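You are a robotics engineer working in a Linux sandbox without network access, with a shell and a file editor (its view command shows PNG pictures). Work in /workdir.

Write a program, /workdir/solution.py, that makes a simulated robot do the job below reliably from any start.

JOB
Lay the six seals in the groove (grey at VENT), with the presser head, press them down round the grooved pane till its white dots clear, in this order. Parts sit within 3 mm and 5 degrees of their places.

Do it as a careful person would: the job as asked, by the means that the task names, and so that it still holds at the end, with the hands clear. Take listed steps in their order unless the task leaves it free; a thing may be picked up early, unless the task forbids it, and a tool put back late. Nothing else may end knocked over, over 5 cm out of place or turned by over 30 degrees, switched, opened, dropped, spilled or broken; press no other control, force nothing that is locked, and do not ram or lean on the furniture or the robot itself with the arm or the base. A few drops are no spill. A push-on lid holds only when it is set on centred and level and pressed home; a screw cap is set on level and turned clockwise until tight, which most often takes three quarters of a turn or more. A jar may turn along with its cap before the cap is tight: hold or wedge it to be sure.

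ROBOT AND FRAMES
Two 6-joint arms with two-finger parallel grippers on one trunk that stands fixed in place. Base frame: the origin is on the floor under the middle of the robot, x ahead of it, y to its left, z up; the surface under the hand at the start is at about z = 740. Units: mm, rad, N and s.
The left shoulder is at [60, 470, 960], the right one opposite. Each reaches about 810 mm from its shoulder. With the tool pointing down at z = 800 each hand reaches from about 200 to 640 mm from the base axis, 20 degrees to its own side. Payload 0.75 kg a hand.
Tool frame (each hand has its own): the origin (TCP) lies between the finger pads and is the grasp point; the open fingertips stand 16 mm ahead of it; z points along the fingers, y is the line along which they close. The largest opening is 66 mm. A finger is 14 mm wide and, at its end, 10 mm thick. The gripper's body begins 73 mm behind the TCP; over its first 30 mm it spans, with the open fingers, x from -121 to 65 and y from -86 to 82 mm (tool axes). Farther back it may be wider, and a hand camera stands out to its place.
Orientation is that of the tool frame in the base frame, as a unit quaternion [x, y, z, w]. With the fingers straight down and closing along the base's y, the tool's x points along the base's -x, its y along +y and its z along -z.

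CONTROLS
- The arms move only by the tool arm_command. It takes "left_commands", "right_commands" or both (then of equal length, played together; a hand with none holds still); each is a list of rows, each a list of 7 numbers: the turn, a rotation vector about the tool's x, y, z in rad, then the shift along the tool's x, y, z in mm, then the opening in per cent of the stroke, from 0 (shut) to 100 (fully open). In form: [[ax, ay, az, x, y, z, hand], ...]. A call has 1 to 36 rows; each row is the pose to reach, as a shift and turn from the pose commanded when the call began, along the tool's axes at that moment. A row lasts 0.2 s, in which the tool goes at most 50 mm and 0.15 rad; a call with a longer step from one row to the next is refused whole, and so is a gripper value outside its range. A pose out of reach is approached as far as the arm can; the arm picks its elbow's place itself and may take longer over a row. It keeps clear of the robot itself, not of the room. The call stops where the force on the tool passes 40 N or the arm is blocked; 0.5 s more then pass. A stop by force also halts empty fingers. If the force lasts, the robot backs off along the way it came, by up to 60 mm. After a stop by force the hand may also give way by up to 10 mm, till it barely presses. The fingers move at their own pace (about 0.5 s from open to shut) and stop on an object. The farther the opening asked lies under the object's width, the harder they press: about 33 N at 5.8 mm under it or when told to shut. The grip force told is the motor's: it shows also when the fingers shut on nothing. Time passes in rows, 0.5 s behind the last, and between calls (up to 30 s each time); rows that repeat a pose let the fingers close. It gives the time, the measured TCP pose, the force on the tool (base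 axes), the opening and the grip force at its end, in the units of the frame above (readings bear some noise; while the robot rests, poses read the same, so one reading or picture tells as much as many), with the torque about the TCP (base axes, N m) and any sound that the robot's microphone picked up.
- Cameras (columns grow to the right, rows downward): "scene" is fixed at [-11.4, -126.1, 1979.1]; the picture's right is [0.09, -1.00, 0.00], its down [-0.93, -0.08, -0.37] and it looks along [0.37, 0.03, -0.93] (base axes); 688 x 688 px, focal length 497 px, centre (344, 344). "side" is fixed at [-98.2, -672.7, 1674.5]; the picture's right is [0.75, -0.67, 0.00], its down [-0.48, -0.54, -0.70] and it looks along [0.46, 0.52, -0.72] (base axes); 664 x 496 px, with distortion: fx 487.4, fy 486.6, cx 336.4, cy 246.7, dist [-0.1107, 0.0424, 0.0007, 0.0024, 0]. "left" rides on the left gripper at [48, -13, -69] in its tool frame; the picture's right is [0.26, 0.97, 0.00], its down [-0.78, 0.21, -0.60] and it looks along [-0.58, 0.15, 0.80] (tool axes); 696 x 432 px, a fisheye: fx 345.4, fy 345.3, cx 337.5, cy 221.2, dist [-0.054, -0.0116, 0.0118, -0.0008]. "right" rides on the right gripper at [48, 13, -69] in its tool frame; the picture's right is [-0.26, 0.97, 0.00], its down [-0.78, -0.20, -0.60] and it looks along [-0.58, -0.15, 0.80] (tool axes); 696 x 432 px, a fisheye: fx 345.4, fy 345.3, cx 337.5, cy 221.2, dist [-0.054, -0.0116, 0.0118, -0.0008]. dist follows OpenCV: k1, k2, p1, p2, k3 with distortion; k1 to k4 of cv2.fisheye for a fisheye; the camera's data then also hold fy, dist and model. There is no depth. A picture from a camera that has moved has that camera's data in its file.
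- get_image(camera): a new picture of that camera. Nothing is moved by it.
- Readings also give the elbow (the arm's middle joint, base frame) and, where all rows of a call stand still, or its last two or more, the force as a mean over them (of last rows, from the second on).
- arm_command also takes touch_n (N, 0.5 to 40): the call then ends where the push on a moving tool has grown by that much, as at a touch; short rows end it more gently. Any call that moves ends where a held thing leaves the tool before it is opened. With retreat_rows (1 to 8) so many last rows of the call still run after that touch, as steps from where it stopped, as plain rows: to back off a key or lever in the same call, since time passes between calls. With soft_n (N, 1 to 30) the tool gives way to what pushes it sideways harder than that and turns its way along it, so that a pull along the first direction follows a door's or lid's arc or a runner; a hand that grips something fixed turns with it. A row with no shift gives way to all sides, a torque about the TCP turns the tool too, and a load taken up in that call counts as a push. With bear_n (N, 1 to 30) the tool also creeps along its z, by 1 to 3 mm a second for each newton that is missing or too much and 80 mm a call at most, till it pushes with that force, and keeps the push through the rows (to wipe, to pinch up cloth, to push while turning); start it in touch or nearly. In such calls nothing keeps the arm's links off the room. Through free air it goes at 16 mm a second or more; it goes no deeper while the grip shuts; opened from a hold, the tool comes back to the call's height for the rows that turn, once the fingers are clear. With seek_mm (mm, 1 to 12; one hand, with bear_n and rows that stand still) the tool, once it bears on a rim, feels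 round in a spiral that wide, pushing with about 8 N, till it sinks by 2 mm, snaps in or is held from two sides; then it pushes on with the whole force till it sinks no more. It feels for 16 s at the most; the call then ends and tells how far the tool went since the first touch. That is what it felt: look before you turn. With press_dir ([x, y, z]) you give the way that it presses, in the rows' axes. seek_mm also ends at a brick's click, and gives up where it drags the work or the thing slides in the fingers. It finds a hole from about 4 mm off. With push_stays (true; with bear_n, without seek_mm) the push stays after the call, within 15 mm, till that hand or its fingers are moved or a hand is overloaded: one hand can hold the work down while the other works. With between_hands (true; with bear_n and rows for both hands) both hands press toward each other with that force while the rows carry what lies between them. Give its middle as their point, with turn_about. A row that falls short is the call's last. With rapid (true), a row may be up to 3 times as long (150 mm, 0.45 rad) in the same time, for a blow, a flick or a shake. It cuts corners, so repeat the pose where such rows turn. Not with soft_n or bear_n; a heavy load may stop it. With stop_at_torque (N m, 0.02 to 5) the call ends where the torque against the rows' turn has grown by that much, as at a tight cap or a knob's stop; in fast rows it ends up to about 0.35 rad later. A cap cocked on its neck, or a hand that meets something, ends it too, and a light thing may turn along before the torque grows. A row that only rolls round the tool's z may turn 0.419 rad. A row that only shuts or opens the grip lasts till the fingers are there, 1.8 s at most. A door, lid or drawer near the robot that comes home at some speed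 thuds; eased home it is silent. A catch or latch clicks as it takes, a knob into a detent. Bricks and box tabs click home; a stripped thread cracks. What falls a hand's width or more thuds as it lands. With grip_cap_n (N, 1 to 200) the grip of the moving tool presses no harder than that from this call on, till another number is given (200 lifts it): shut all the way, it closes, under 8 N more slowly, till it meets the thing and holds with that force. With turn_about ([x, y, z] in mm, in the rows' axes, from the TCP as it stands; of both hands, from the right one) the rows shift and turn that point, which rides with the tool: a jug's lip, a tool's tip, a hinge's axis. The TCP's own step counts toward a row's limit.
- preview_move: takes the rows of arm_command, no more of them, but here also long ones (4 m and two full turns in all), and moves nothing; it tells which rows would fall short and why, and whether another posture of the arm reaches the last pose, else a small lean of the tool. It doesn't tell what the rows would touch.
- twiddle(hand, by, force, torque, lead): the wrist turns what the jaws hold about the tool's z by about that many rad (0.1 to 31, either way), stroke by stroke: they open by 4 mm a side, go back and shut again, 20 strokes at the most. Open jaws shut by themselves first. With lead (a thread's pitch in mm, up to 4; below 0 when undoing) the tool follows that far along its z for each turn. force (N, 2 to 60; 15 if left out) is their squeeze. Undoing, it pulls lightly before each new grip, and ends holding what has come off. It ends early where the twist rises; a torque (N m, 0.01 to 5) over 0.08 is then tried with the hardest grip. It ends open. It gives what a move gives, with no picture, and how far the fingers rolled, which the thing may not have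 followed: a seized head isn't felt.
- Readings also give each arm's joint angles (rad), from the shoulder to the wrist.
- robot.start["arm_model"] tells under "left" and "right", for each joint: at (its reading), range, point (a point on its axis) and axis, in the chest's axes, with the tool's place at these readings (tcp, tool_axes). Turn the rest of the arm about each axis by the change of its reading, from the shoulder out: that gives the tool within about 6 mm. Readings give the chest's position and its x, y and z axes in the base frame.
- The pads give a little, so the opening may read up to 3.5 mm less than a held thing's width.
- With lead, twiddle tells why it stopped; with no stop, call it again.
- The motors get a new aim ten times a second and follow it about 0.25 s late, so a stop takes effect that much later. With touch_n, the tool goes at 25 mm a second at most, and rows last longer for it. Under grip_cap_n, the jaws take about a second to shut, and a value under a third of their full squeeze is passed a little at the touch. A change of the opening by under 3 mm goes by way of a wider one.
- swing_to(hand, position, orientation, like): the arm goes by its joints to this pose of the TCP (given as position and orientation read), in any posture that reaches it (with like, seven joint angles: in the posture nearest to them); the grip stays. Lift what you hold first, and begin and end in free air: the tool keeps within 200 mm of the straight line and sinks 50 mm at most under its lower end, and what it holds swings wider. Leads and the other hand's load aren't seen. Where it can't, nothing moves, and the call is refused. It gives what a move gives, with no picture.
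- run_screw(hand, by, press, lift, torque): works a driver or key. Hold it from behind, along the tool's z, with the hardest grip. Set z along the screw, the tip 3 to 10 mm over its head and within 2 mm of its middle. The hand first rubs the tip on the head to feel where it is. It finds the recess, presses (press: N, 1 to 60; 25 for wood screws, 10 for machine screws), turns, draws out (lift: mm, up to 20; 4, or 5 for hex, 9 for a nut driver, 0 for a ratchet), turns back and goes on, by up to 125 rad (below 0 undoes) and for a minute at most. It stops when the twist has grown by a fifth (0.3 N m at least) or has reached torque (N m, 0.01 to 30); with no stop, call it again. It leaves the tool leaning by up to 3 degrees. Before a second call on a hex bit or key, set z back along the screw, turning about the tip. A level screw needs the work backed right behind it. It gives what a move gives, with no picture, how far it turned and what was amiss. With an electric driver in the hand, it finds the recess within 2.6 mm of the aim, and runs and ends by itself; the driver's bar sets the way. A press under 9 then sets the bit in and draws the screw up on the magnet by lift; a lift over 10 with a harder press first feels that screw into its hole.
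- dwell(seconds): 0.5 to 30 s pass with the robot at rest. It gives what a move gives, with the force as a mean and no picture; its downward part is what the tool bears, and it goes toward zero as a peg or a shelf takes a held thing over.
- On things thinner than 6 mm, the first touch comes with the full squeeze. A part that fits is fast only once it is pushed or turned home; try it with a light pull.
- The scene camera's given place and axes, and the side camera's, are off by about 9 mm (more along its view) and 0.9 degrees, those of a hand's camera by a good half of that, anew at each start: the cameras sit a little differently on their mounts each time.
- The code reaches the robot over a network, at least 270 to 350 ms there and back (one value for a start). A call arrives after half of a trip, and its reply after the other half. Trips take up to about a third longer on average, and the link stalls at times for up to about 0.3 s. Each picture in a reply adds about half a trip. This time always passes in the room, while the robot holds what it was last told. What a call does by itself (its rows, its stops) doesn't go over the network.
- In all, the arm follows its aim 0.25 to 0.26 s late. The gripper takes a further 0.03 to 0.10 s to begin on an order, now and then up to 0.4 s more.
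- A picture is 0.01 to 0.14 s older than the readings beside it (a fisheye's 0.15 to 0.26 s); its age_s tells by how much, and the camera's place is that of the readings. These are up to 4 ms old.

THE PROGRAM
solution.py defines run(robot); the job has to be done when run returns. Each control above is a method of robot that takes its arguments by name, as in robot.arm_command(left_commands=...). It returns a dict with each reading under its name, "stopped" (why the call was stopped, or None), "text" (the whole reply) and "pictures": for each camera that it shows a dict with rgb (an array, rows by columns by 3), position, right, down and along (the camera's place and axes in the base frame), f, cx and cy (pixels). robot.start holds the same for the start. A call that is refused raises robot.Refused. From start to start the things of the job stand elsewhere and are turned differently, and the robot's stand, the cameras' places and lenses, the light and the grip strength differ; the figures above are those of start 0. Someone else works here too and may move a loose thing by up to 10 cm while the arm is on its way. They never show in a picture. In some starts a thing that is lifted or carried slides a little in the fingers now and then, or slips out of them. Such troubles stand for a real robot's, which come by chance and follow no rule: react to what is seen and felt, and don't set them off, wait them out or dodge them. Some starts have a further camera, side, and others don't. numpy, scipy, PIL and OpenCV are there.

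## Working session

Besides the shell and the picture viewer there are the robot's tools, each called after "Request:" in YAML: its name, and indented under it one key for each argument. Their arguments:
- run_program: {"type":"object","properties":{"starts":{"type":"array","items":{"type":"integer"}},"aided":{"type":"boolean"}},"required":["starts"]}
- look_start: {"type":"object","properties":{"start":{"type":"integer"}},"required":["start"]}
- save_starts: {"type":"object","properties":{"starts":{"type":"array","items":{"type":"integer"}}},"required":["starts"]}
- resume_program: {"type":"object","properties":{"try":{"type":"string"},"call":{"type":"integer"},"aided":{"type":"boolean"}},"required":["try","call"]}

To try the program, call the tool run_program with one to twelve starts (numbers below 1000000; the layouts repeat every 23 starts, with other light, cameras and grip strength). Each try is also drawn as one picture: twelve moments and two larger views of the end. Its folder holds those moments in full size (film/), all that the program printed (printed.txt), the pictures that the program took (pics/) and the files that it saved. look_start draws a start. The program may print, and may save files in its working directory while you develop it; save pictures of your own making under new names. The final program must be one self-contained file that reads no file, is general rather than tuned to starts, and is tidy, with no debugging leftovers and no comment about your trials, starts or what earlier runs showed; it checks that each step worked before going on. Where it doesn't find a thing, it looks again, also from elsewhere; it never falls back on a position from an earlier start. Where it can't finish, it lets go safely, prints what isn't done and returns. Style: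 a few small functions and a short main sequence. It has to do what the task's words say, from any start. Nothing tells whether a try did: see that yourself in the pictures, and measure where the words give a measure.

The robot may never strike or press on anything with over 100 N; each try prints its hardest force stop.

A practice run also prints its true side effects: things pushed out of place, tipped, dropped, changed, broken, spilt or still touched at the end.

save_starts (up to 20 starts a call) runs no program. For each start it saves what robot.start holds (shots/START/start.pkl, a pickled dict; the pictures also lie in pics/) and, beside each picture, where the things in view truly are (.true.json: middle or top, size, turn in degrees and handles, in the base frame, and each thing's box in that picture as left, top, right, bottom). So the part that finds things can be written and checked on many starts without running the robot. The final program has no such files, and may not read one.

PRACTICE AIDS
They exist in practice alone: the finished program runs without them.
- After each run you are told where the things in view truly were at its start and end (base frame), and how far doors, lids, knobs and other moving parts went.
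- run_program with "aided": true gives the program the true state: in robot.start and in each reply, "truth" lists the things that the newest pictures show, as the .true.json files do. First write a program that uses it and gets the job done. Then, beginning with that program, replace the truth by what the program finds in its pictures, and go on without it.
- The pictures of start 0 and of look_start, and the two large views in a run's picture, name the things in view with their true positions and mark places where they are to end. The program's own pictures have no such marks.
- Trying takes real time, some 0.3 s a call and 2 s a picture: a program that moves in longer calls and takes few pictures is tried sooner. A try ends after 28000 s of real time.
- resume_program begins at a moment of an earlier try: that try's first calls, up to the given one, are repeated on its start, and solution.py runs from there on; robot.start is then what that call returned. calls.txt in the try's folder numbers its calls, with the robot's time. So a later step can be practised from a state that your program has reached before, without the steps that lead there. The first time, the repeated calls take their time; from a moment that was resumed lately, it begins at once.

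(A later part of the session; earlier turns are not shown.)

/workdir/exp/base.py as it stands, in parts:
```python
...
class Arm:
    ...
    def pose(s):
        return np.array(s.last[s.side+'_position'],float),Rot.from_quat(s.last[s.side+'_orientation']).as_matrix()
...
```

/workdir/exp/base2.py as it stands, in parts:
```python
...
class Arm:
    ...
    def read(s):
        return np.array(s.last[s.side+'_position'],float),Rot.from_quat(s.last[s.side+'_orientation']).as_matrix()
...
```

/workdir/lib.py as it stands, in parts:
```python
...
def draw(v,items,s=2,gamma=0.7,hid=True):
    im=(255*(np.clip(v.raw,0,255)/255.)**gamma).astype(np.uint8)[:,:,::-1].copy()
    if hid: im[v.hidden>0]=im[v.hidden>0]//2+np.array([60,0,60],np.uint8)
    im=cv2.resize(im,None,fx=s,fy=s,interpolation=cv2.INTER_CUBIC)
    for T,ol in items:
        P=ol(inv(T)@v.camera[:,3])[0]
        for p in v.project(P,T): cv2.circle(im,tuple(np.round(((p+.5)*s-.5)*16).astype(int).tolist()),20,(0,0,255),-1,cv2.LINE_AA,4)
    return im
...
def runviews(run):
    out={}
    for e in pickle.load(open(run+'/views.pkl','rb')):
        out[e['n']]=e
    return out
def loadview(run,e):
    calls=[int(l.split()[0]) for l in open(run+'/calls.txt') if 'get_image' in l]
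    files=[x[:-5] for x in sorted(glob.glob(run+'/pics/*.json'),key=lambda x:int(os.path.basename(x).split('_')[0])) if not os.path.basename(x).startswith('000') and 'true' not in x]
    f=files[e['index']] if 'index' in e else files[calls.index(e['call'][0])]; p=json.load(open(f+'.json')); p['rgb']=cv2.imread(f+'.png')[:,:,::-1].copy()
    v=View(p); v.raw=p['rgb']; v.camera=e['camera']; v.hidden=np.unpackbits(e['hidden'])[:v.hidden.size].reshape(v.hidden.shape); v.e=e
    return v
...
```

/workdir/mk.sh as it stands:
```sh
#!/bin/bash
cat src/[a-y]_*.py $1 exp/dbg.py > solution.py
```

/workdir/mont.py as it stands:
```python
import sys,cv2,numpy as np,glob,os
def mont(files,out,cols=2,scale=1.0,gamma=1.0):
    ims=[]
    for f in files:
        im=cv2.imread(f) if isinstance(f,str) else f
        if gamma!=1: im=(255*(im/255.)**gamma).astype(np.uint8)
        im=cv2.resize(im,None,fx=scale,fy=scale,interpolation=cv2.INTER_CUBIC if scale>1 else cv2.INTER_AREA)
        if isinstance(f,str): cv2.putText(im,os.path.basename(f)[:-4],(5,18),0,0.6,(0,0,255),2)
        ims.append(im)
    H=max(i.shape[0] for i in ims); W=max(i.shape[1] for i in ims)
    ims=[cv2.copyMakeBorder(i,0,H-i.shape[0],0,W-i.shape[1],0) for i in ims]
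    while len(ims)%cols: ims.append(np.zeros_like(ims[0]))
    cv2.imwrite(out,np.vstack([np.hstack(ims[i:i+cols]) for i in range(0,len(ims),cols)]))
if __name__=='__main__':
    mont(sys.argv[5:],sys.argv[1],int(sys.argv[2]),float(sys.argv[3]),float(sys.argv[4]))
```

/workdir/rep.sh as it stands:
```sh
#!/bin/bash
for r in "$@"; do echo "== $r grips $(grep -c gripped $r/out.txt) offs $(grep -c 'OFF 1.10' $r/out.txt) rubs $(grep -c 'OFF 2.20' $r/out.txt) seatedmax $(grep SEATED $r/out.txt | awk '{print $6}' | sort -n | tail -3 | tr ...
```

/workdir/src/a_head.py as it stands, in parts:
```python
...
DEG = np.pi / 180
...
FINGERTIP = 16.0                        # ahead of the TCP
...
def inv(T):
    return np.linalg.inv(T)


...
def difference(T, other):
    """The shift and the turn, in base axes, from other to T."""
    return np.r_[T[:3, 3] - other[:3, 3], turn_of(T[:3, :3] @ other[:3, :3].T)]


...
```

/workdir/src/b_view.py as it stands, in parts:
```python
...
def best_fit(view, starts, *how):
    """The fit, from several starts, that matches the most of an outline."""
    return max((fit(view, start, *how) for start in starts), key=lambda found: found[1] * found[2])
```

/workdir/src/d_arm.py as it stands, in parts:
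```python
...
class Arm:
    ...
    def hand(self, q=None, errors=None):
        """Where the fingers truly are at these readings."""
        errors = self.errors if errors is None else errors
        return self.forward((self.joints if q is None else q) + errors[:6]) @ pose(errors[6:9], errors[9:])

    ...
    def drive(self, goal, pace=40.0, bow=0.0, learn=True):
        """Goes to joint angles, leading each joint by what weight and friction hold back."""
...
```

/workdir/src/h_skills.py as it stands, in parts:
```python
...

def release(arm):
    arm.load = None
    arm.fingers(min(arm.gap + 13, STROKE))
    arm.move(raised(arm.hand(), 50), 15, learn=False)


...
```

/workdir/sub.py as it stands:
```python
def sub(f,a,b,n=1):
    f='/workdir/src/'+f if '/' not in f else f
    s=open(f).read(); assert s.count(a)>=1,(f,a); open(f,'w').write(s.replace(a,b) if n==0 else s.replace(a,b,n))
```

```bash
cd /workdir && grep -E "^#13[2-9] |^#14[0-3] " runs/029*/out.txt | cut -c1-260; nproc; uptime; python - <<'EOF'
import re,glob
# forces right after the last contact, before release
for f in sorted(glob.glob('/workdir/runs/02[3-9]*/out.txt')):
    L=open(f).read().split('\n')
    print(f, [l.split('[')[-1].strip(' ]').split()[-1] for l in L if ' OFF 2.20' in l])
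EOF
```

```text
#132 t252     drive l [323. 391. 795.] bow 0.00 err [ 0.2 -0.5  1.1] [0.  0.2 0. ] way [ -1  39   6  -1 -43  -3] dq [ 1 -2 -4  1  8  1] lag [  0  15  12  -4 -10   0] F [ 2 -1  8] w 11.40
#133 t254     drive l [324. 391. 788.] bow 0.00 err [ 0.8 -0.   2.8] [ 0.1  0.1 -0.3] way [  0  32   7  -1 -42  -1] dq [ 0 -7 -5 -2 14 -4] lag [  1  21  15  -2 -20   4] F [-4  3 23] w 12.00
#133 t254  OFF 1.10 [[-0.7, 0.2, 1.4], [-0.5, 0.3, 1.8], [-0.2, 0.2, 2.1]] [-4.  3. 23.]
#134 t259  OFF 2.20 [[-1.7, 1.2, -1.2], [-0.9, 1.1, -1.4], [-0.2, 0.4, -1.5]] [ 6. -0. 16.]
#135 t260  STOP stopped in row 1 (left hand): the force on the tool passed its limit at 40 N (the readings are from after the stop); the commanded pose is now the measured one [-0.3, -1.8, 3.0] [-0.2, -0.4, 0.1]
#135 t260  TROUBLE stopped in row 1 (left hand): the force on the tool passed its limit at 40 N (the readings are from after the stop); the commanded pose is now the measured one
#137 t264     drive l [319. 397. 833.] bow 0.00 err [-2.5  2.  -2.4] [ 0.5  0.6 -0.4] way [   0 -160  -34   -1  193    2] dq [ 0  6  5 -8  2 -2] lag [  1 -21  -6   2  -1   9] F [-2  2 -8] w 36.60
#139 t272     drive l [103. 755. 984.] bow 0 err [ 4.2 -1.9 -6.4] [-1.2 -0.4 -0.5] way [-1721  -233  -354     3   556  2211] dq [ 9 14  8 10 -3 -3] lag [-10 -31  -9 -11   4  10] F [ 0  1 -7] w 36.60
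#140 t272  survey [('corner', [267.0, 103.0, 740.0]), ('corner', [318.0, 374.0, 770.0]), ('straight', [321.0, -153.0, 740.0]), ('vent', [261.0, 666.0, 740.0]), ('corner', [785.0, -264.0, 740.0]), ('presser', [603.0, -51.0, 740.0])] {}
#142 t285     drive l [330. 408. 893.] bow 0 err [1.4 2.8 1. ] [ 0.6 -0.5 -0.2] way [ 1676    71   265   -13  -358 -2052] dq [ -2  -4   0 -15  -2   3] lag [ 0  7  5  2 -3 -1] F [ 2 -1  6] w 65.90
#143 t285  spot [('corner', array([317., 371., 770.]))]
#143 t285 [v52] measure corner 0.85 93 [ 7.93  7.48 -2.16  0.02 -0.04 -0.05] [324.9  378.23 768.02] TRUE [321.0, 374.0, 775.0] yaw 43.0 tilt 4 z [765.0, 786.0]
#143 t285 [v53] measure corner 0.93 102 [ 8.34  6.73 -5.27 -0.02 -0.06 -0.07] [325.17 377.37 765.53] TRUE [321.0, 374.0, 775.0] yaw 43.0 tilt 4 z [765.0, 786.0]
#143 t285  PLAN corner left 0.00 [-0.  0. 22.] lean 0.00 36.00 [291. 444. 740.]
2
 17:01:14 up 41 min,  0 users,  load average: 0.06, 0.05, 0.01
/workdir/runs/023_start34/out.txt ['7.', '12.']
/workdir/runs/023_start36/out.txt ['7.', '8.', '18.']
/workdir/runs/023_start38/out.txt ['11.', '10.', '12.']
/workdir/runs/023_start40/out.txt ['8.', '10.']
/workdir/runs/023_start41/out.txt []
/workdir/runs/023_start42/out.txt ['6.', '14.']
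/workdir/runs/023_start43/out.txt ['12.', '11.']
/workdir/runs/023_start44/out.txt ['7.', '6.', '8.']
/workdir/runs/024_start43/out.txt []
/workdir/runs/024_start44/out.txt []
/workdir/runs/025_start43/out.txt ['6.', '11.', '10.', '6.', '15.']
/workdir/runs/025_start44/out.txt []
/workdir/runs/026_start36/out.txt ['9.', '10.', '9.', '13.', '12.', '10.', '15.', '9.', '5.', '12.', '10.', '14.', '14.', '14.', '11.']
/workdir/runs/026_start43/out.txt ['16.', '11.', '12.', '14.', '12.']
/workdir/runs/027_start36/out.txt ['10.', '8.', '17.', '4.', '21.', '17.', '10.', '12.', '10.', '22.', '13.', '9.', '10.', '7.', '10.', '6.']
/workdir/runs/028_start36/out.txt []
/workdir/runs/029_start36/out.txt ['7.', '16.', '15.', '16.', '15.', '12.', '25.', '6.', '18.']
```

```bash
cd /workdir && python - <<'EOF'
from sub import sub
sub('h_skills.py','''def release(arm):
    arm.load = None
''','''def release(arm):
    """Stops bearing down, opens the fingers and lifts them off."""
    arm.load = None
    arm.drive(arm.joints, learn=False)
''')
EOF
./mk.sh exp/none.py
```

```text
(no output)
```

Request:
run_program:
  starts: [38,41,45,46,47,48,49,50]
  aided: true

```text
start 38: the program ran to its end; ended at 908 s after 433 calls; force stops 2, the hardest at 45 N; side effects: none; picture: runs/030_start38/film.png
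truly, at the start (base frame, mm): corner seal middle [472.0, 92.0, 748.0], turned 96.0 degrees; corner seal middle [472.0, 574.0, 748.0], turned 82.0 degrees; corner seal middle [253.0, 483.0, 748.0], turned -162.0 degrees; corner seal middle [289.0, 4.0, 748.0], turned -179.0 degrees; straight seal middle [331.0, -46.0, 748.0], turned -9.0 degrees; vent seal middle [243.0, 678.0, 748.0], turned -171.0 degrees; presser head middle [603.0, -82.0, 769.0], turned -17.0 degrees; grooved pane middle [343.0, 295.0, 766.0], turned -90.0 degrees; seal leaflet middle [691.0, 295.0, 873.0], turned -90.0 degrees
truly, at the end (base frame, mm): corner seal middle [401.0, 182.0, 774.0], turned -135.0 degrees; corner seal middle [401.0, 408.0, 774.0], turned -45.0 degrees; corner seal middle [285.0, 182.0, 774.0], turned 135.0 degrees; corner seal middle [285.0, 409.0, 774.0], turned 44.0 degrees; straight seal middle [433.0, 295.0, 774.0], turned -91.0 degrees; vent seal middle [253.0, 296.0, 774.0], turned 90.0 degrees; presser head middle [605.0, -80.0, 769.0], turned -25.0 degrees; grooved pane middle [343.0, 295.0, 766.0], turned -90.0 degrees
Trouble in seal_pane: stopped in row 3 (left hand): the force on the tool passed its limit at 45 N (the readings are from after the stop); the commanded pose is now the measured one
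Trouble in seal_pane: the vent is not where it was
Trouble in seal_pane: stopped in row 9 (left hand): the force on the tool passed its limit at 40 N (the readings are from after the stop); the commanded pose is now the measured one

start 41: the program ran to its end; ended at 838 s after 405 calls; force stops 0; side effects: none; picture: runs/030_start41/film.png
truly, at the start (base frame, mm): corner seal middle [463.0, 51.0, 748.0], turned -7.0 degrees; corner seal middle [524.0, 537.0, 748.0], turned 131.0 degrees; corner seal middle [387.0, 481.0, 748.0], turned -113.0 degrees; corner seal middle [327.0, 23.0, 748.0], turned 125.0 degrees; straight seal middle [354.0, -138.0, 748.0], turned 117.0 degrees; vent seal middle [247.0, 610.0, 748.0], turned -114.0 degrees; presser head middle [626.0, -73.0, 769.0], turned -50.0 degrees; grooved pane middle [378.0, 260.0, 766.0], turned -90.0 degrees; seal leaflet middle [727.0, 260.0, 873.0], turned -90.0 degrees
truly, at the end (base frame, mm): corner seal middle [320.0, 373.0, 774.0], turned 44.0 degrees; corner seal middle [436.0, 147.0, 774.0], turned -135.0 degrees; corner seal middle [437.0, 373.0, 774.0], turned -46.0 degrees; corner seal middle [320.0, 147.0, 774.0], turned 135.0 degrees; straight seal middle [468.0, 259.0, 774.0], turned 90.0 degrees; vent seal middle [288.0, 259.0, 774.0], turned 90.0 degrees; presser head middle [625.0, -72.0, 769.0], turned -48.0 degrees; grooved pane middle [378.0, 260.0, 766.0], turned -90.0 degrees
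Trouble in seal_pane: the corner is not where it was

start 45: the program ran to its end; ended at 829 s after 407 calls; force stops 0; side effects: none; picture: runs/030_start45/film.png
truly, at the start (base frame, mm): corner seal middle [523.0, -36.0, 748.0], turned 50.0 degrees; corner seal middle [543.0, 406.0, 748.0], turned -157.0 degrees; corner seal middle [351.0, 413.0, 748.0], turned 108.0 degrees; corner seal middle [386.0, -51.0, 748.0], turned 43.0 degrees; straight seal middle [382.0, -173.0, 748.0], turned -104.0 degrees; vent seal middle [425.0, 536.0, 748.0], turned -42.0 degrees; presser head middle [585.0, -132.0, 769.0], turned -81.0 degrees; grooved pane middle [449.0, 189.0, 766.0], turned -90.0 degrees
truly, at the end (base frame, mm): corner seal middle [390.0, 77.0, 774.0], turned 135.0 degrees; corner seal middle [508.0, 302.0, 774.0], turned -46.0 degrees; corner seal middle [507.0, 76.0, 774.0], turned -135.0 degrees; corner seal middle [391.0, 302.0, 774.0], turned 45.0 degrees; straight seal middle [538.0, 189.0, 774.0], turned -90.0 degrees; vent seal middle [358.0, 190.0, 774.0], turned 90.0 degrees; presser head middle [589.0, -130.0, 769.0], turned -81.0 degrees; grooved pane middle [449.0, 189.0, 766.0], turned -90.0 degrees

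start 46: the program ran to its end; ended at 1059 s after 502 calls; force stops 0; side effects: none; picture: runs/030_start46/film.png
truly, at the start (base frame, mm): corner seal middle [556.0, 27.0, 748.0], turned 130.0 degrees; corner seal middle [505.0, 501.0, 748.0], turned 41.0 degrees; corner seal middle [365.0, 410.0, 748.0], turned 9.0 degrees; corner seal middle [391.0, 53.0, 748.0], turned 145.0 degrees; straight seal middle [358.0, -142.0, 748.0], turned 15.0 degrees; vent seal middle [450.0, 635.0, 748.0], turned -10.0 degrees; presser head middle [539.0, -106.0, 769.0], turned -65.0 degrees; grooved pane middle [449.0, 260.0, 766.0], turned -90.0 degrees
truly, at the end (base frame, mm): corner seal middle [391.0, 146.0, 774.0], turned 136.0 degrees; corner seal middle [507.0, 373.0, 774.0], turned -45.0 degrees; corner seal middle [391.0, 373.0, 774.0], turned 45.0 degrees; corner seal middle [507.0, 148.0, 774.0], turned -134.0 degrees; straight seal middle [539.0, 260.0, 774.0], turned 90.0 degrees; vent seal middle [358.0, 260.0, 774.0], turned 90.0 degrees; presser head middle [537.0, -105.0, 769.0], turned -64.0 degrees; grooved pane middle [449.0, 260.0, 766.0], turned -90.0 degrees
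Trouble in seal_pane: the corner is not where it was
Trouble in seal_pane: the presser can't be made out in the fingers

start 47: the program ran to its end; ended at 804 s after 404 calls; force stops 0; side effects: none; picture: runs/030_start47/film.png
truly, at the start (base frame, mm): corner seal middle [545.0, 45.0, 748.0], turned 163.0 degrees; corner seal middle [520.0, 470.0, 748.0], turned -126.0 degrees; corner seal middle [346.0, 445.0, 748.0], turned -155.0 degrees; corner seal middle [414.0, -38.0, 748.0], turned 159.0 degrees; straight seal middle [349.0, -124.0, 748.0], turned 178.0 degrees; vent seal middle [409.0, 608.0, 748.0], turned -33.0 degrees; presser head middle [616.0, -58.0, 769.0], turned -143.0 degrees; grooved pane middle [449.0, 260.0, 766.0], turned -90.0 degrees; seal leaflet middle [797.0, 260.0, 873.0], turned -90.0 degrees
truly, at the end (base frame, mm): corner seal middle [391.0, 147.0, 774.0], turned 135.0 degrees; corner seal middle [507.0, 373.0, 774.0], turned -45.0 degrees; corner seal middle [506.0, 147.0, 774.0], turned -135.0 degrees; corner seal middle [391.0, 373.0, 774.0], turned 45.0 degrees; straight seal middle [538.0, 260.0, 774.0], turned -90.0 degrees; vent seal middle [359.0, 260.0, 774.0], turned 90.0 degrees; presser head middle [618.0, -58.0, 769.0], turned -140.0 degrees; grooved pane middle [449.0, 260.0, 766.0], turned -90.0 degrees
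Trouble in seal_pane: the straight is not where it was

start 48: the program ran to its end; ended at 930 s after 433 calls; force stops 0; side effects: none; picture: runs/030_start48/film.png
truly, at the start (base frame, mm): corner seal middle [496.0, 29.0, 748.0], turned -114.0 degrees; corner seal middle [534.0, 474.0, 748.0], turned 145.0 degrees; corner seal middle [335.0, 448.0, 748.0], turned 92.0 degrees; corner seal middle [327.0, 121.0, 748.0], turned 98.0 degrees; straight seal middle [420.0, -39.0, 748.0], turned 125.0 degrees; vent seal middle [431.0, 641.0, 748.0], turned 131.0 degrees; presser head middle [593.0, -90.0, 769.0], turned -41.0 degrees; grooved pane middle [449.0, 260.0, 766.0], turned -90.0 degrees
truly, at the end (base frame, mm): corner seal middle [391.0, 147.0, 774.0], turned 135.0 degrees; corner seal middle [391.0, 374.0, 774.0], turned 45.0 degrees; corner seal middle [507.0, 373.0, 774.0], turned -46.0 degrees; corner seal middle [507.0, 147.0, 774.0], turned -135.0 degrees; straight seal middle [539.0, 261.0, 774.0], turned 90.0 degrees; vent seal middle [359.0, 261.0, 774.0], turned -90.0 degrees; presser head middle [593.0, -88.0, 769.0], turned -46.0 degrees; grooved pane middle [449.0, 260.0, 766.0], turned -90.0 degrees
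Trouble in seal_pane: the presser can't be made out in the fingers

start 49: the program ran to its end; ended at 978 s after 477 calls; force stops 1, the hardest at 40 N; side effects: none; picture: runs/030_start49/film.png
truly, at the start (base frame, mm): corner seal middle [573.0, 12.0, 748.0], turned 154.0 degrees; corner seal middle [537.0, 403.0, 748.0], turned -30.0 degrees; corner seal middle [328.0, 356.0, 748.0], turned 20.0 degrees; corner seal middle [383.0, -59.0, 748.0], turned -158.0 degrees; straight seal middle [376.0, -176.0, 748.0], turned 9.0 degrees; vent seal middle [387.0, 489.0, 748.0], turned 119.0 degrees; presser head middle [663.0, -163.0, 769.0], turned 118.0 degrees; grooved pane middle [449.0, 189.0, 766.0], turned -90.0 degrees
truly, at the end (base frame, mm): corner seal middle [390.0, 77.0, 774.0], turned 135.0 degrees; corner seal middle [507.0, 302.0, 774.0], turned -45.0 degrees; corner seal middle [507.0, 77.0, 774.0], turned -135.0 degrees; corner seal middle [390.0, 302.0, 774.0], turned 45.0 degrees; straight seal middle [539.0, 189.0, 774.0], turned 90.0 degrees; vent seal middle [359.0, 189.0, 774.0], turned -90.0 degrees; presser head middle [665.0, -160.0, 769.0], turned 116.0 degrees; grooved pane middle [449.0, 189.0, 766.0], turned -90.0 degrees
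Trouble in seal_pane: stopped in row 6 (left hand): the force on the tool passed its limit at 40 N (the readings are from after the stop); the commanded pose is now the measured one
Trouble in seal_pane: the corner is not where it was

start 50: the program ran to its end; ended at 1155 s after 521 calls; force stops 1, the hardest at 40 N; side effects: none; picture: runs/030_start50/film.png
truly, at the start (base frame, mm): corner seal middle [526.0, 41.0, 748.0], turned -46.0 degrees; corner seal middle [531.0, 570.0, 748.0], turned -83.0 degrees; corner seal middle [325.0, 495.0, 748.0], turned 137.0 degrees; corner seal middle [320.0, 82.0, 748.0], turned 72.0 degrees; straight seal middle [399.0, -51.0, 748.0], turned -125.0 degrees; vent seal middle [288.0, 606.0, 748.0], turned 130.0 degrees; presser head middle [496.0, -88.0, 769.0], turned 27.0 degrees; grooved pane middle [413.0, 295.0, 766.0], turned -90.0 degrees
truly, at the end (base frame, mm): corner seal middle [356.0, 181.0, 774.0], turned 136.0 degrees; corner seal middle [472.0, 408.0, 774.0], turned -46.0 degrees; corner seal middle [356.0, 409.0, 774.0], turned 44.0 degrees; corner seal middle [471.0, 183.0, 774.0], turned -135.0 degrees; straight seal middle [504.0, 296.0, 774.0], turned -90.0 degrees; vent seal middle [324.0, 295.0, 774.0], turned 90.0 degrees; presser head middle [499.0, -86.0, 769.0], turned 25.0 degrees; grooved pane middle [413.0, 295.0, 766.0], turned -90.0 degrees
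Trouble in seal_pane: stopped in row 7 (left hand): the held thing left the tool; the commanded pose is now the measured one
Trouble in seal_pane: the corner is not where it was
Trouble in seal_pane: stopped in row 9 (left hand): the force on the tool passed its limit at 40 N (the readings are from after the stop); the commanded pose is now the measured one
```

```bash
cd /workdir; ./rep.sh runs/030*
```

```text
== runs/030_start38 grips 11 offs 9 rubs 4 seatedmax 0.53 0.59 0.62  gripz -3.88 1.63 
#101 t214  TROUBLE stopped in row 3 (left hand): the force on the tool passed its limit at 45 N (the readings are from after the s
#207 t431  TROUBLE the vent is not where it was
#231 t475  TROUBLE stopped in row 9 (left hand): the force on the tool passed its limit at 40 N (the readings are from after the s
== runs/030_start41 grips 10 offs 6 rubs 3 seatedmax 0.30 0.33 0.34  gripz -1.48 1.86 
#63 t146  TROUBLE the corner is not where it was
== runs/030_start45 grips 11 offs 6 rubs 1 seatedmax 0.68 0.76 0.80  gripz -4.03 0.82 
== runs/030_start46 grips 13 offs 8 rubs 3 seatedmax 2.32 2.35 2.65  gripz -1.64 1.46 
#63 t151  TROUBLE the corner is not where it was
#316 t662  TROUBLE the presser can't be made out in the fingers
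== runs/030_start47 grips 10 offs 7 rubs 2 seatedmax 0.56 0.57 0.58  gripz -2.88 2.68 
#176 t344  TROUBLE the straight is not where it was
== runs/030_start48 grips 11 offs 6 rubs 6 seatedmax 0.69 0.72 0.77  gripz -2.16 2.24 
#275 t595  TROUBLE the presser can't be made out in the fingers
== runs/030_start49 grips 13 offs 7 rubs 2 seatedmax 0.61 0.66 0.78  gripz -2.3 1.77 
#92 t187  TROUBLE stopped in row 6 (left hand): the force on the tool passed its limit at 40 N (the readings are from after the st
#109 t234  TROUBLE the corner is not where it was
== runs/030_start50 grips 15 offs 10 rubs 7 seatedmax 2.49 2.61 2.85  gripz -2.49 2.32 
#120 t268  TROUBLE stopped in row 7 (left hand): the held thing left the tool; the commanded pose is now the measured one
#131 t298  TROUBLE the corner is not where it was
#296 t654  TROUBLE stopped in row 9 (left hand): the force on the tool passed its limit at 40 N (the readings are from after the s
```

```bash
cd /workdir && for r in 38 49 50; do echo "== $r"; grep -B4 " STOP " runs/030_start$r/out.txt | cut -c1-230; done; for r in 46 48; do echo "== $r"; grep -B9 "presser can't" runs/030_start$r/out.txt | cut -c1-200; done
```

```text
== 38
#98 t210     drive l [301. 437. 803.] bow 0.00 err [-0.   0.   0.8] [-0.1 -0.1  0.4] way [-1 -2 -1  1  1 10] dq [-1 -4  1  3  1  4] lag [ -1 -14   1  -2   9   3] F [ 5 -2 -8] w 11.20
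#99 t212     drive l [301. 437. 791.] bow 0.00 err [ 0.2 -0.2  0.2] [-0.1 -0.3 -0. ] way [  0  47   3  -1 -45  -7] dq [ 0 -3  3  2 -5 -2] lag [ 1 13  4 -2  8  1] F [3 0 4] w 11.20
#100 t213     drive l [301. 437. 785.] bow 0.00 err [-0.7  0.3  3.1] [0.  0.1 0.3] way [ -1  38   1   0 -34   0] dq [ -1 -13   0   0  15   4] lag [  2  25   6   0 -10  -1] F [-8  3 21] w 11.00
#100 t213  OFF 1.10 [[0.9, -0.5, 1.8], [0.5, -0.7, 2.2], [-0.1, -0.5, 2.4]] [-8.  3. 21.]
#101 t214  STOP stopped in row 3 (left hand): the force on the tool passed its limit at 45 N (the readings are from after the stop); the commanded pose is now the measured one [2.9, -0.9, 8.9] [-0.2, -0.3, -0.5]
--
#228 t470     drive l [252. 279. 808.] bow 0.00 err [-0.  -0.6 -0.2] [ 0.1 -0.1 -0.2] way [-4 -1  2  0  1 -3] dq [ 3  2 -1 -3  0  3] lag [ -6 -22   3  15   6 -25] F [ 3 -6 -5] w 11.00
#229 t471     drive l [252. 279. 798.] bow 0.00 err [-0.1 -0.8  1.6] [-0.1 -0.2  0. ] way [ -5  33   4   0 -34   2] dq [ 3 -5  0 -2  3  5] lag [ -7  13   2  15  -4 -21] F [ 0 -3  8] w 11.00
#230 t472     drive l [253. 279. 794.] bow 0.00 err [ 0.8 -0.6  5.8] [-0.1 -0.6 -0.2] way [ -5  33   3  -1 -33  -1] dq [  4 -20   1  -6  12   3] lag [ -8  30   1  17 -15 -28] F [-5  0 27] w 11.00
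#230 t472  OFF 1.10 [[0.6, 1.1, 4.7], [0.6, 0.9, 4.8], [0.6, 0.7, 4.9]] [-5. -0. 27.]
#231 t475  STOP stopped in row 9 (left hand): the force on the tool passed its limit at 40 N (the readings are from after the stop); the commanded pose is now the measured one [3.8, -8.3, 0.5] [-0.7, -0.8, 0.0]
== 49
#89 t183     drive l [493.  52. 795.] bow 0.00 err [-0.8  1.  -1.2] [ 0.3  0.2 -0.1] way [-1 -2  2  0  3 -1] dq [ 0  2  0  0  5 -2] lag [ -3 -49  11  -3  -7   5] F [ 2 -5 -6] w 11.30
#90 t184     drive l [494.  51. 796.] bow 0.00 err [ 0.3 -0.  -0.6] [-0.  -0.  -0.1] way [ 0 -1 -2  0 -3  2] dq [ 0  1  1  0 -3 -2] lag [  0 -23  -1  -4  -9   9] F [-2  2 -2] w 11.30
#91 t185     drive l [494.  49. 791.] bow 0.00 err [ 0.9 -1.3  3.3] [-0.6 -0.3  0.4] way [  0  14   1   0 -11   4] dq [ 0 -7  2  2 -5  8] lag [ 0  9  2 -6 -5  0] F [-3  2  3] w 11.30
#91 t185  OFF 1.10 [[1.0, -1.7, 2.2], [-0.2, -1.5, 2.3], [-1.1, -0.4, 1.8]] [-3.  2.  3.]
#92 t187  STOP stopped in row 6 (left hand): the force on the tool passed its limit at 40 N (the readings are from after the stop); the commanded pose is now the measured one [-16.9, 18.9, 0.2] [-0.3, -0.1, 0.0]
== 50
#116 t260 [v39] measure corner 0.99 109 [ 0.12 -0.14  0.48  0.   -0.    0.  ] [527.96  44.38 739.51] TRUE [526.0, 41.0, 748.0] yaw -46.0 tilt 0 z [740.0, 755.0]
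#117 t262     drive l [519.  67. 789.] bow 0.00 err [0.8 0.3 0.8] [-0.1 -0.2 -0.2] way [  3  10 -11  -6  -3   9] dq [-1 -3  4  0 -6 -4] lag [ 3  1  4 -3 -9  8] F [-6  8  3] w 36.00
#118 t264     drive l [518.  68. 762.] bow 0.00 err [-0.4  1.7  0.4] [ 0.2 -0.1  0.1] way [  1  47   0  -2 -42   8] dq [ 0 -6 12 -5 -5  4] lag [ 3  6  0  2 -8  1] F [-7  7  3] w 36.00
#119 t266  gripped 11.00 [ 0.06  0.66 -0.03]
#120 t268  STOP stopped in row 7 (left hand): the held thing left the tool; the commanded pose is now the measured one [0.7, 0.9, 2.0] [-0.1, -0.1, 1.0]
--
#293 t649     drive l [321. 294. 805.] bow 0.00 err [-0.4 -0.1 -0.7] [ 0.2  0.1 -0.2] way [ 1 -4  0  0 -2 -2] dq [ 3  3 -1 -4  1  2] lag [  2 -23   0  -5   0   5] F [ 2  0 -6] w 10.80
#294 t651     drive l [322. 293. 796.] bow 0.00 err [ 0.4 -0.4  0.4] [-0.   0.   0.3] way [ -1  30   4   1 -34   2] dq [ 0  0 -2  1  2  5] lag [ 1 12  7 -6 -1  8] F [ 0 -1  7] w 10.80
#295 t652     drive l [322. 292. 793.] bow 0.00 err [ 0.7 -1.2  7.1] [-0.2 -0.2  0.1] way [  0  27   6   0 -32  -6] dq [  2 -20  -4   0  20   3] lag [  0  32  10  -8 -20   1] F [-5  2 25] w 10.90
#295 t652  OFF 1.10 [[1.2, 0.6, 6.4], [1.2, 0.6, 6.2], [1.2, 0.7, 5.9]] [-5.  2. 25.]
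#296 t654  STOP stopped in row 9 (left hand): the force on the tool passed its limit at 40 N (the readings are from after the stop); the commanded pose is now the measured one [-1.8, -0.5, 6.7] [0.1, -0.3, -0.7]
== 46
#309 t652     drive r [ 531. -117.  820.] bow 0 err [-2.2  1.6  4.8] [ 0.1 -0.5  0.1] way [ -61  205 -170   -1  -16  -65] dq [  6 -17  17  -6  -8   7] lag [ -3  21 -23 -10   4  -4] F [-15 -12   1] w 6
#310 t652 [v119] measure presser 0.96 85 [ 0.66  0.44 -0.85 -0.   -0.01  0.  ] [ 537.05 -118.12  737.31] TRUE [539.0, -106.0, 769.0] yaw -65.0 tilt 0 z [740.0, 798.0]
#311 t655     drive r [ 535. -114.  796.] bow 0.00 err [1.4 3.5 1.3] [ 0.4 -0.4  0.2] way [ -4  45  -2  -4 -39   4] dq [  2   5 -13   2  -2  -2] lag [ -3  13  -7 -15   3   7] F [-6 -4  3] w 54.60
#312 t656     drive r [ 533. -117.  794.] bow 0.00 err [-0.8  0.5 -0.6] [-0.2  0.2 -0.2] way [-2 -5 13 -2  2  2] dq [ 2  4 -7  0  9  3] lag [ -3 -39   8 -14   0   3] F [13 11 -5] w 54.60
#313 t658     drive r [ 532. -119.  767.] bow 0.00 err [-1.8 -1.  -1.5] [-0.6  0.4 -0.1] way [ -2  38  14  -3 -58   4] dq [ 2  4 -3 -5 11  5] lag [ -4  10   7  -9 -15   0] F [-14 -12   6] w 54.60
#314 t660  gripped 31.20 [1.24 0.36 0.27]
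#315 t662     drive r [ 536. -118.  835.] bow 0.00 err [ 0.9 -0.2 -4.6] [ 0.   0.3 -0.1] way [   0 -101  -47    9  147  -22] dq [-2 11 -7  3 -2 -1] lag [  2 -50   1 -11  -3  -3] F [ 0  0 -9] w 31.20
#316 t662 [v120] held 0.42 22 [-1.37  0.65 -1.27  0.07 -3.06 -0.08]
#316 t662 [v121] held 0.43 22 [-1.08  0.92 -1.99  0.11 -5.51 -0.09]
#316 t662  TROUBLE the presser can't be made out in the fingers
== 48
#268 t583  PLAN presser left 0.00 [-0.  0. 30.] lean 0.00 55.40 [540. 155. 782.]
#269 t586     drive l [334.   9. 817.] bow 0 err [-0.6  3.1  3. ] [ 0.4  0.2 -0. ] way [-52 133 -29  14 -90 -61] dq [ -2 -10   9   0   9  -2] lag [  1  14 -20  12  -5  -3] F [-10  14   2] w 65.80
#270 t586 [v87] measure presser 0.86 75 [-0.04  0.08  0.06  0.   -0.01  0.  ] [334.43   6.19 738.97] TRUE [329.0, 7.0, 769.0] yaw -40.0 tilt 0 z [740.0, 798.0]
#271 t588     drive l [335.   5. 795.] bow 0.00 err [ 1.3 -0.6  0.4] [-0.  -0.  -0.2] way [  5  37   7  -7 -53   8] dq [-1  3 -8  0  3 -4] lag [ 6  7  2  7 -5  7] F [ 0 -1  5] w 56.00
#272 t591     drive l [335.   5. 768.] bow 0.00 err [ 0.9 -0.6 -1. ] [-0.1 -0.  -0.1] way [  1  41  15   0 -55   5] dq [-1  4 -5  0  0 -2] lag [ 6  5  4  9 -3  6] F [1 1 5] w 55.90
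#273 t593  gripped 31.50 [ 0.91 -2.47  1.91]
#274 t595     drive l [333.   4. 835.] bow 0.00 err [-1.7 -0.1 -4.9] [0.5 0.3 0.1] way [   0 -105  -43    1  148   -2] dq [ 3 11 -4 -1  3  5] lag [  0 -50  -6  13   1  -7] F [  0   0 -10] w 31.50
#275 t595 [v88] held 0.34 18 [-0.9   0.33 -1.07 -0.15  4.49  0.09]
#275 t595 [v89] held 0.64 30 [ -2.86  -0.05  -3.4   -0.47 -10.74  -0.07]
#275 t595  TROUBLE the presser can't be made out in the fingers
```

```bash
cd /workdir && export OMP_NUM_THREADS=1 OPENBLAS_NUM_THREADS=1 && python - <<'EOF'
from lib import *
ims=[]
for run,ns in (('runs/030_start46',[120,121]),('runs/030_start48',[88,89])):
    E=runviews(run)
    for n in ns:
        v=loadview(run,E[n]); im=draw(v,[(T,(lambda eye,P=P:[P])) for T,P in E[n]['items']],1.3)
        cv2.putText(im,'%s %d'%(run[-2:],n),(5,20),0,0.7,(0,0,255),2); ims.append(im)
mont(ims,'v/a.png',2)
EOF
for r in runs/030*; do echo $r; sed -n '/=== PRESS/,$p' $r/out.txt | grep " held " | awk '{printf "%s/%s ", $5,$6}'; echo; done
```

```text
runs/030_start38
0.69/44 0.68/44 0.82/40 0.75/38 0.72/36 0.71/34 0.73/37 0.76/37 0.78/40 0.74/37 0.76/38 0.78/40 0.82/42 0.86/42 0.80/39 0.90/46 0.65/42 0.67/43 
runs/030_start41
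0.55/38 0.63/42 0.72/38 0.63/34 0.62/35 0.64/36 0.69/38 0.68/36 0.68/36 0.73/38 0.72/38 0.77/40 0.68/36 0.71/37 0.64/34 0.70/37 0.62/43 0.62/43 
runs/030_start45
0.66/39 0.66/38 0.62/35 0.66/37 0.65/37 0.61/35 0.63/36 0.59/33 0.61/36 0.61/36 0.61/36 0.64/38 0.48/27 0.45/25 0.49/27 0.53/29 0.66/38 0.67/39 
runs/030_start46
0.42/22 0.43/22 0.38/20 0.47/22 0.71/40 0.71/40 0.84/43 0.81/42 0.77/40 0.75/38 0.78/40 0.78/40 0.80/41 0.82/42 0.84/42 0.90/46 0.85/44 0.82/42 0.88/44 0.80/41 0.72/39 0.69/38 
runs/030_start47
0.61/42 0.60/41 0.78/40 0.71/36 0.70/37 0.73/37 0.80/40 0.76/38 0.75/39 0.73/38 0.77/40 0.79/41 0.81/42 0.77/40 0.76/39 0.81/42 0.57/39 0.53/37 
runs/030_start48
0.62/39 0.60/38 0.34/18 0.64/30 0.43/21 0.69/34 0.71/36 0.76/39 0.73/37 0.61/33 0.63/34 0.63/34 0.65/33 0.67/36 0.66/35 0.79/41 0.76/41 0.78/42 0.79/41 0.84/47 0.61/39 0.39/24 0.71/47 
runs/030_start49
0.67/47 0.53/37 0.62/35 0.65/36 0.59/33 0.70/39 0.68/38 0.64/36 0.69/38 0.65/36 0.64/35 0.67/37 0.65/36 0.60/32 0.64/35 0.66/37 0.49/34 0.69/48 
runs/030_start50
0.58/31 0.60/31 0.79/41 0.65/36 0.62/34 0.60/31 0.62/35 0.65/37 0.67/36 0.61/35 0.70/40 0.74/42 0.74/42 0.80/43 0.70/38 0.80/43 0.62/32 0.60/32 
```

View /workdir/v/a.png

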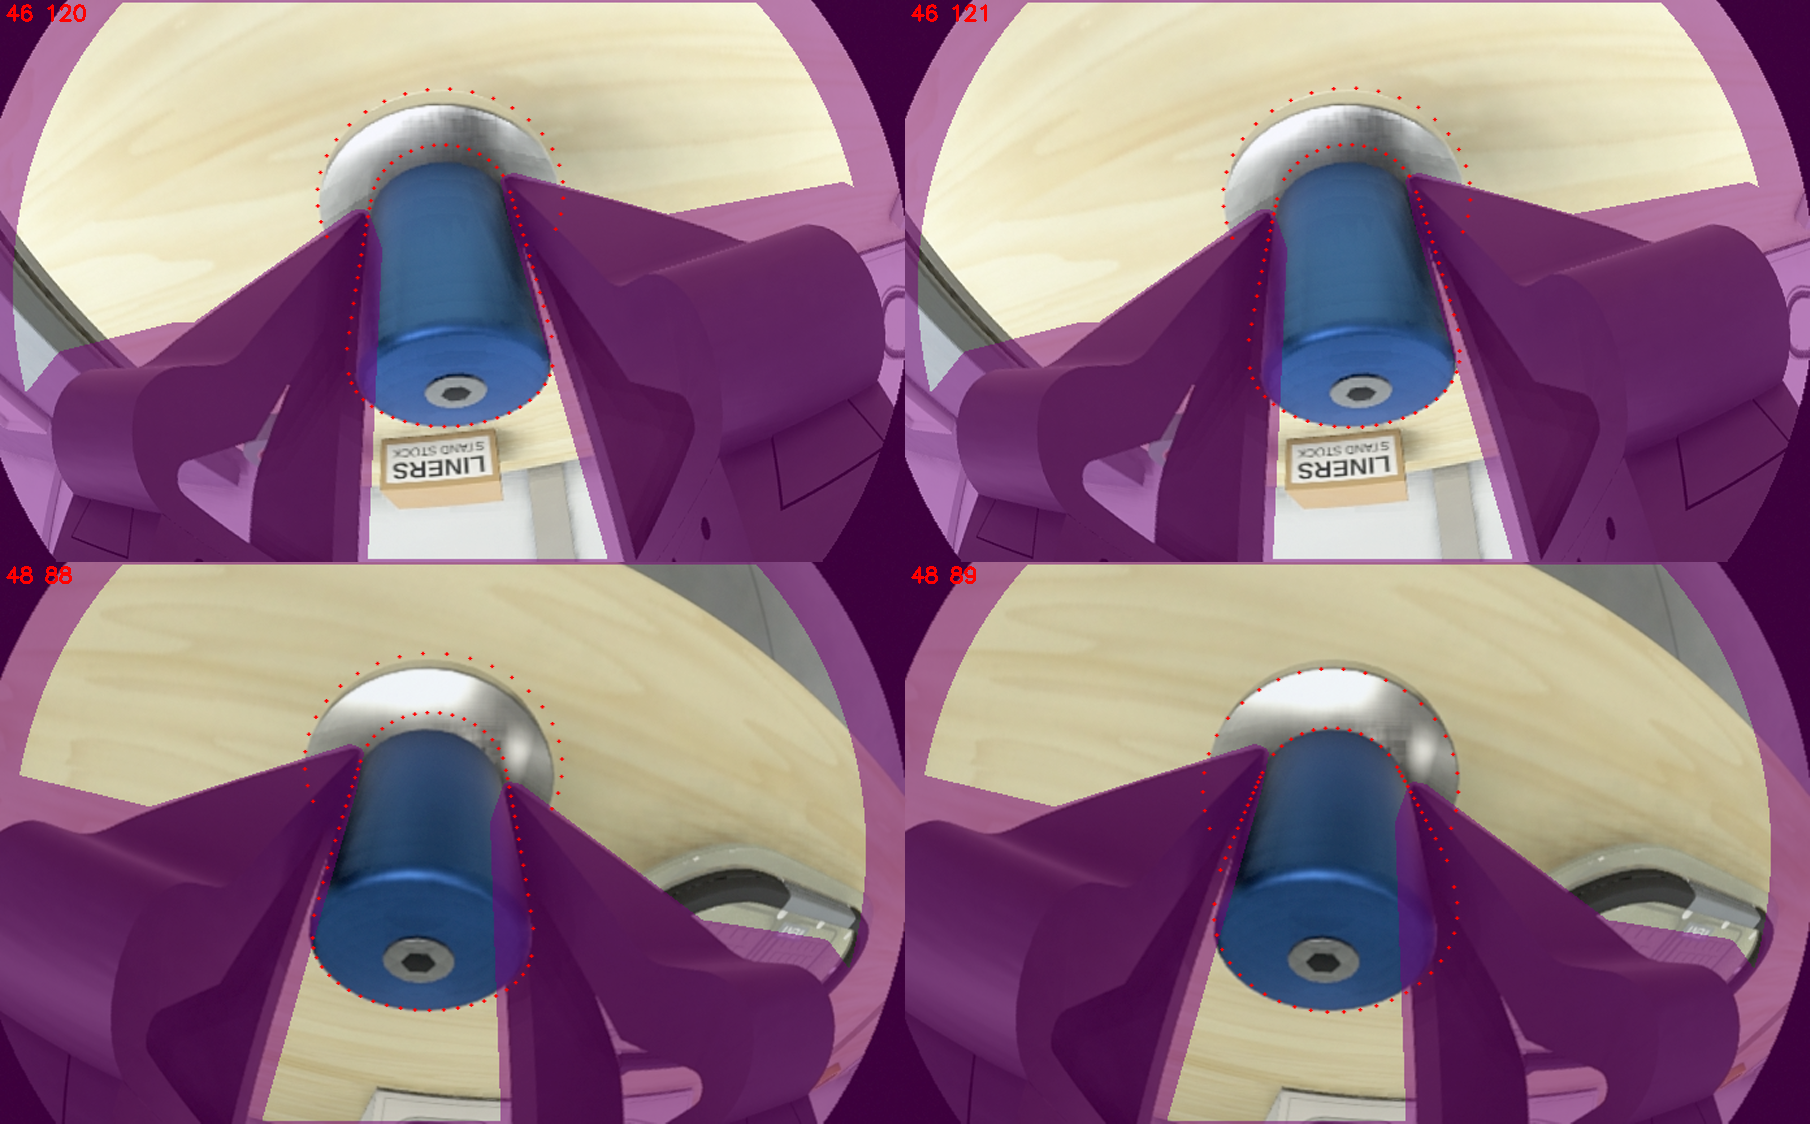

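```bash
cd /workdir && export OMP_NUM_THREADS=1 OPENBLAS_NUM_THREADS=1 && python - <<'EOF'
from lib import *
ims=[]
for run,ns in (('runs/030_start46',[120,124]),('runs/030_start48',[88,90]),('runs/030_start45',[100,101])):
    E=runviews(run)
    ns=[n for n in E if E[n]['tag']=='held' and E[n]['extra'][0]=='presser']
    for n in ns[:5]+ns[-4:]:
        v=loadview(run,E[n]); kind,hand,held,gap=E[n]['extra']
        pivot=inv(held)@pose((0,0,FINGERTIP-4))
        starts=[hand@held@pivot@pose((x,0,d),(0,t,0))@inv(pivot) for x in (0,-3,3) for d in (0,3,6) for t in (0,-.07,.07)]
        f,s,c=best_fit(v,starts,presser_outline,[3,.5,3,.008,.03,.03],(3,2,1,.7),pivot)
        print(run[-2:],n,'%.2f'%s,c,difference(inv(hand)@f@pivot,held@pivot)/np.repeat([1,DEG],3), 'held', held[:3,3].round(1))
        if (run[-2:],n) in (('46',120),('48',88)): ims.append(draw(v,[(f,presser_outline)],1.3))
mont(ims,'v/a.png',2)
EOF
```

```text
46 120 0.63 34 [-5.09 -0.35  1.99  0.19  3.31 -0.51] held [ 3.9  0.  31.7]
46 121 0.63 34 [-5.09 -0.35  1.99  0.19  3.31 -0.51] held [ 3.9  0.  31.7]
46 122 0.63 34 [-5.11 -0.32  2.04  0.11  3.42 -0.32] held [ 3.9  0.  31.7]
46 123 0.63 34 [-5.11 -0.32  2.04  0.11  3.42 -0.32] held [ 3.9  0.  31.7]
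46 138 0.71 40 [-0.74 -0.32  1.33  0.37  1.31 -0.9 ] held [ 3.1  0.  31.9]
46 154 0.85 44 [-1.82  0.22  1.01 -0.29 -0.05  0.02] held [ 0.6  0.  31.5]
46 155 0.80 41 [-1.42  0.02 -0.29 -0.78 -3.24  0.03] held [ 0.6  0.  31.5]
46 174 0.70 38 [-2.22 -0.47  1.06  0.5   1.22 -1.08] held [ 2.4 -0.  32.4]
46 175 0.69 38 [-2.12 -0.46  1.15  0.34  3.09 -0.69] held [ 2.4 -0.  32.4]
48 84 0.65 40 [-2.8  -0.3   0.29 -0.06  1.69  0.66] held [ 9.1 -0.  32. ]
48 85 0.60 38 [-2.9  -0.25  0.57 -0.03  0.76  0.26] held [ 9.1 -0.  32. ]
48 88 0.69 36 [-4.77  0.26  1.07 -0.04  2.95  0.06] held [ 1.1  0.  31.9]
48 89 0.69 36 [-4.77  0.26  1.07 -0.04  2.95  0.06] held [ 1.1  0.  31.9]
48 90 0.71 37 [-4.76  0.24  1.06 -0.04  2.85  0.05] held [ 1.1  0.  31.9]
48 119 0.88 49 [-1.47  0.06  6.92 -0.46 -4.1   0.04] held [ 2.  -0.  32.2]
48 134 0.59 38 [-0.92 -0.19 -0.72 -0.06  1.85  0.64] held [ 8.6  0.  33.1]
48 135 0.70 47 [ 1.5  -0.25  4.26 -0.04  2.59  0.49] held [ 8.6  0.  33.1]
48 136 0.70 47 [ 1.5  -0.25  4.26 -0.04  2.59  0.49] held [ 8.6  0.  33.1]
45 88 0.66 39 [-0.81 -0.25 -0.14  0.21  1.16 -0.98] held [ 6.6 -0.  33.2]
45 89 0.67 39 [-0.85 -0.27 -0.09  0.18  1.16 -0.85] held [ 6.6 -0.  33.2]
45 92 0.64 36 [-0.91 -0.04  0.3   0.16  0.96 -0.75] held [ 6.4  0.  32.2]
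45 93 0.66 37 [-0.94  0.02  0.34  0.05  0.3  -0.23] held [ 6.4  0.  32.2]
45 94 0.67 38 [-0.95  0.04  0.24  0.09  1.62 -0.39] held [ 6.4  0.  32.2]
45 104 0.60 35 [-0.57  0.24  5.03  0.01 -4.28 -0.05] held [ 6.4  0.  32.2]
45 105 0.59 35 [-0.61  0.13  5.15  0.13 -1.22 -0.59] held [ 6.4  0.  32.2]
45 120 0.66 38 [-0.87 -0.29 -0.19  0.22  1.12 -0.99] held [ 5.8 -0.  33.1]
45 121 0.67 39 [-0.78 -0.24 -0.21  0.23  1.19 -1.02] held [ 5.8 -0.  33.1]
```

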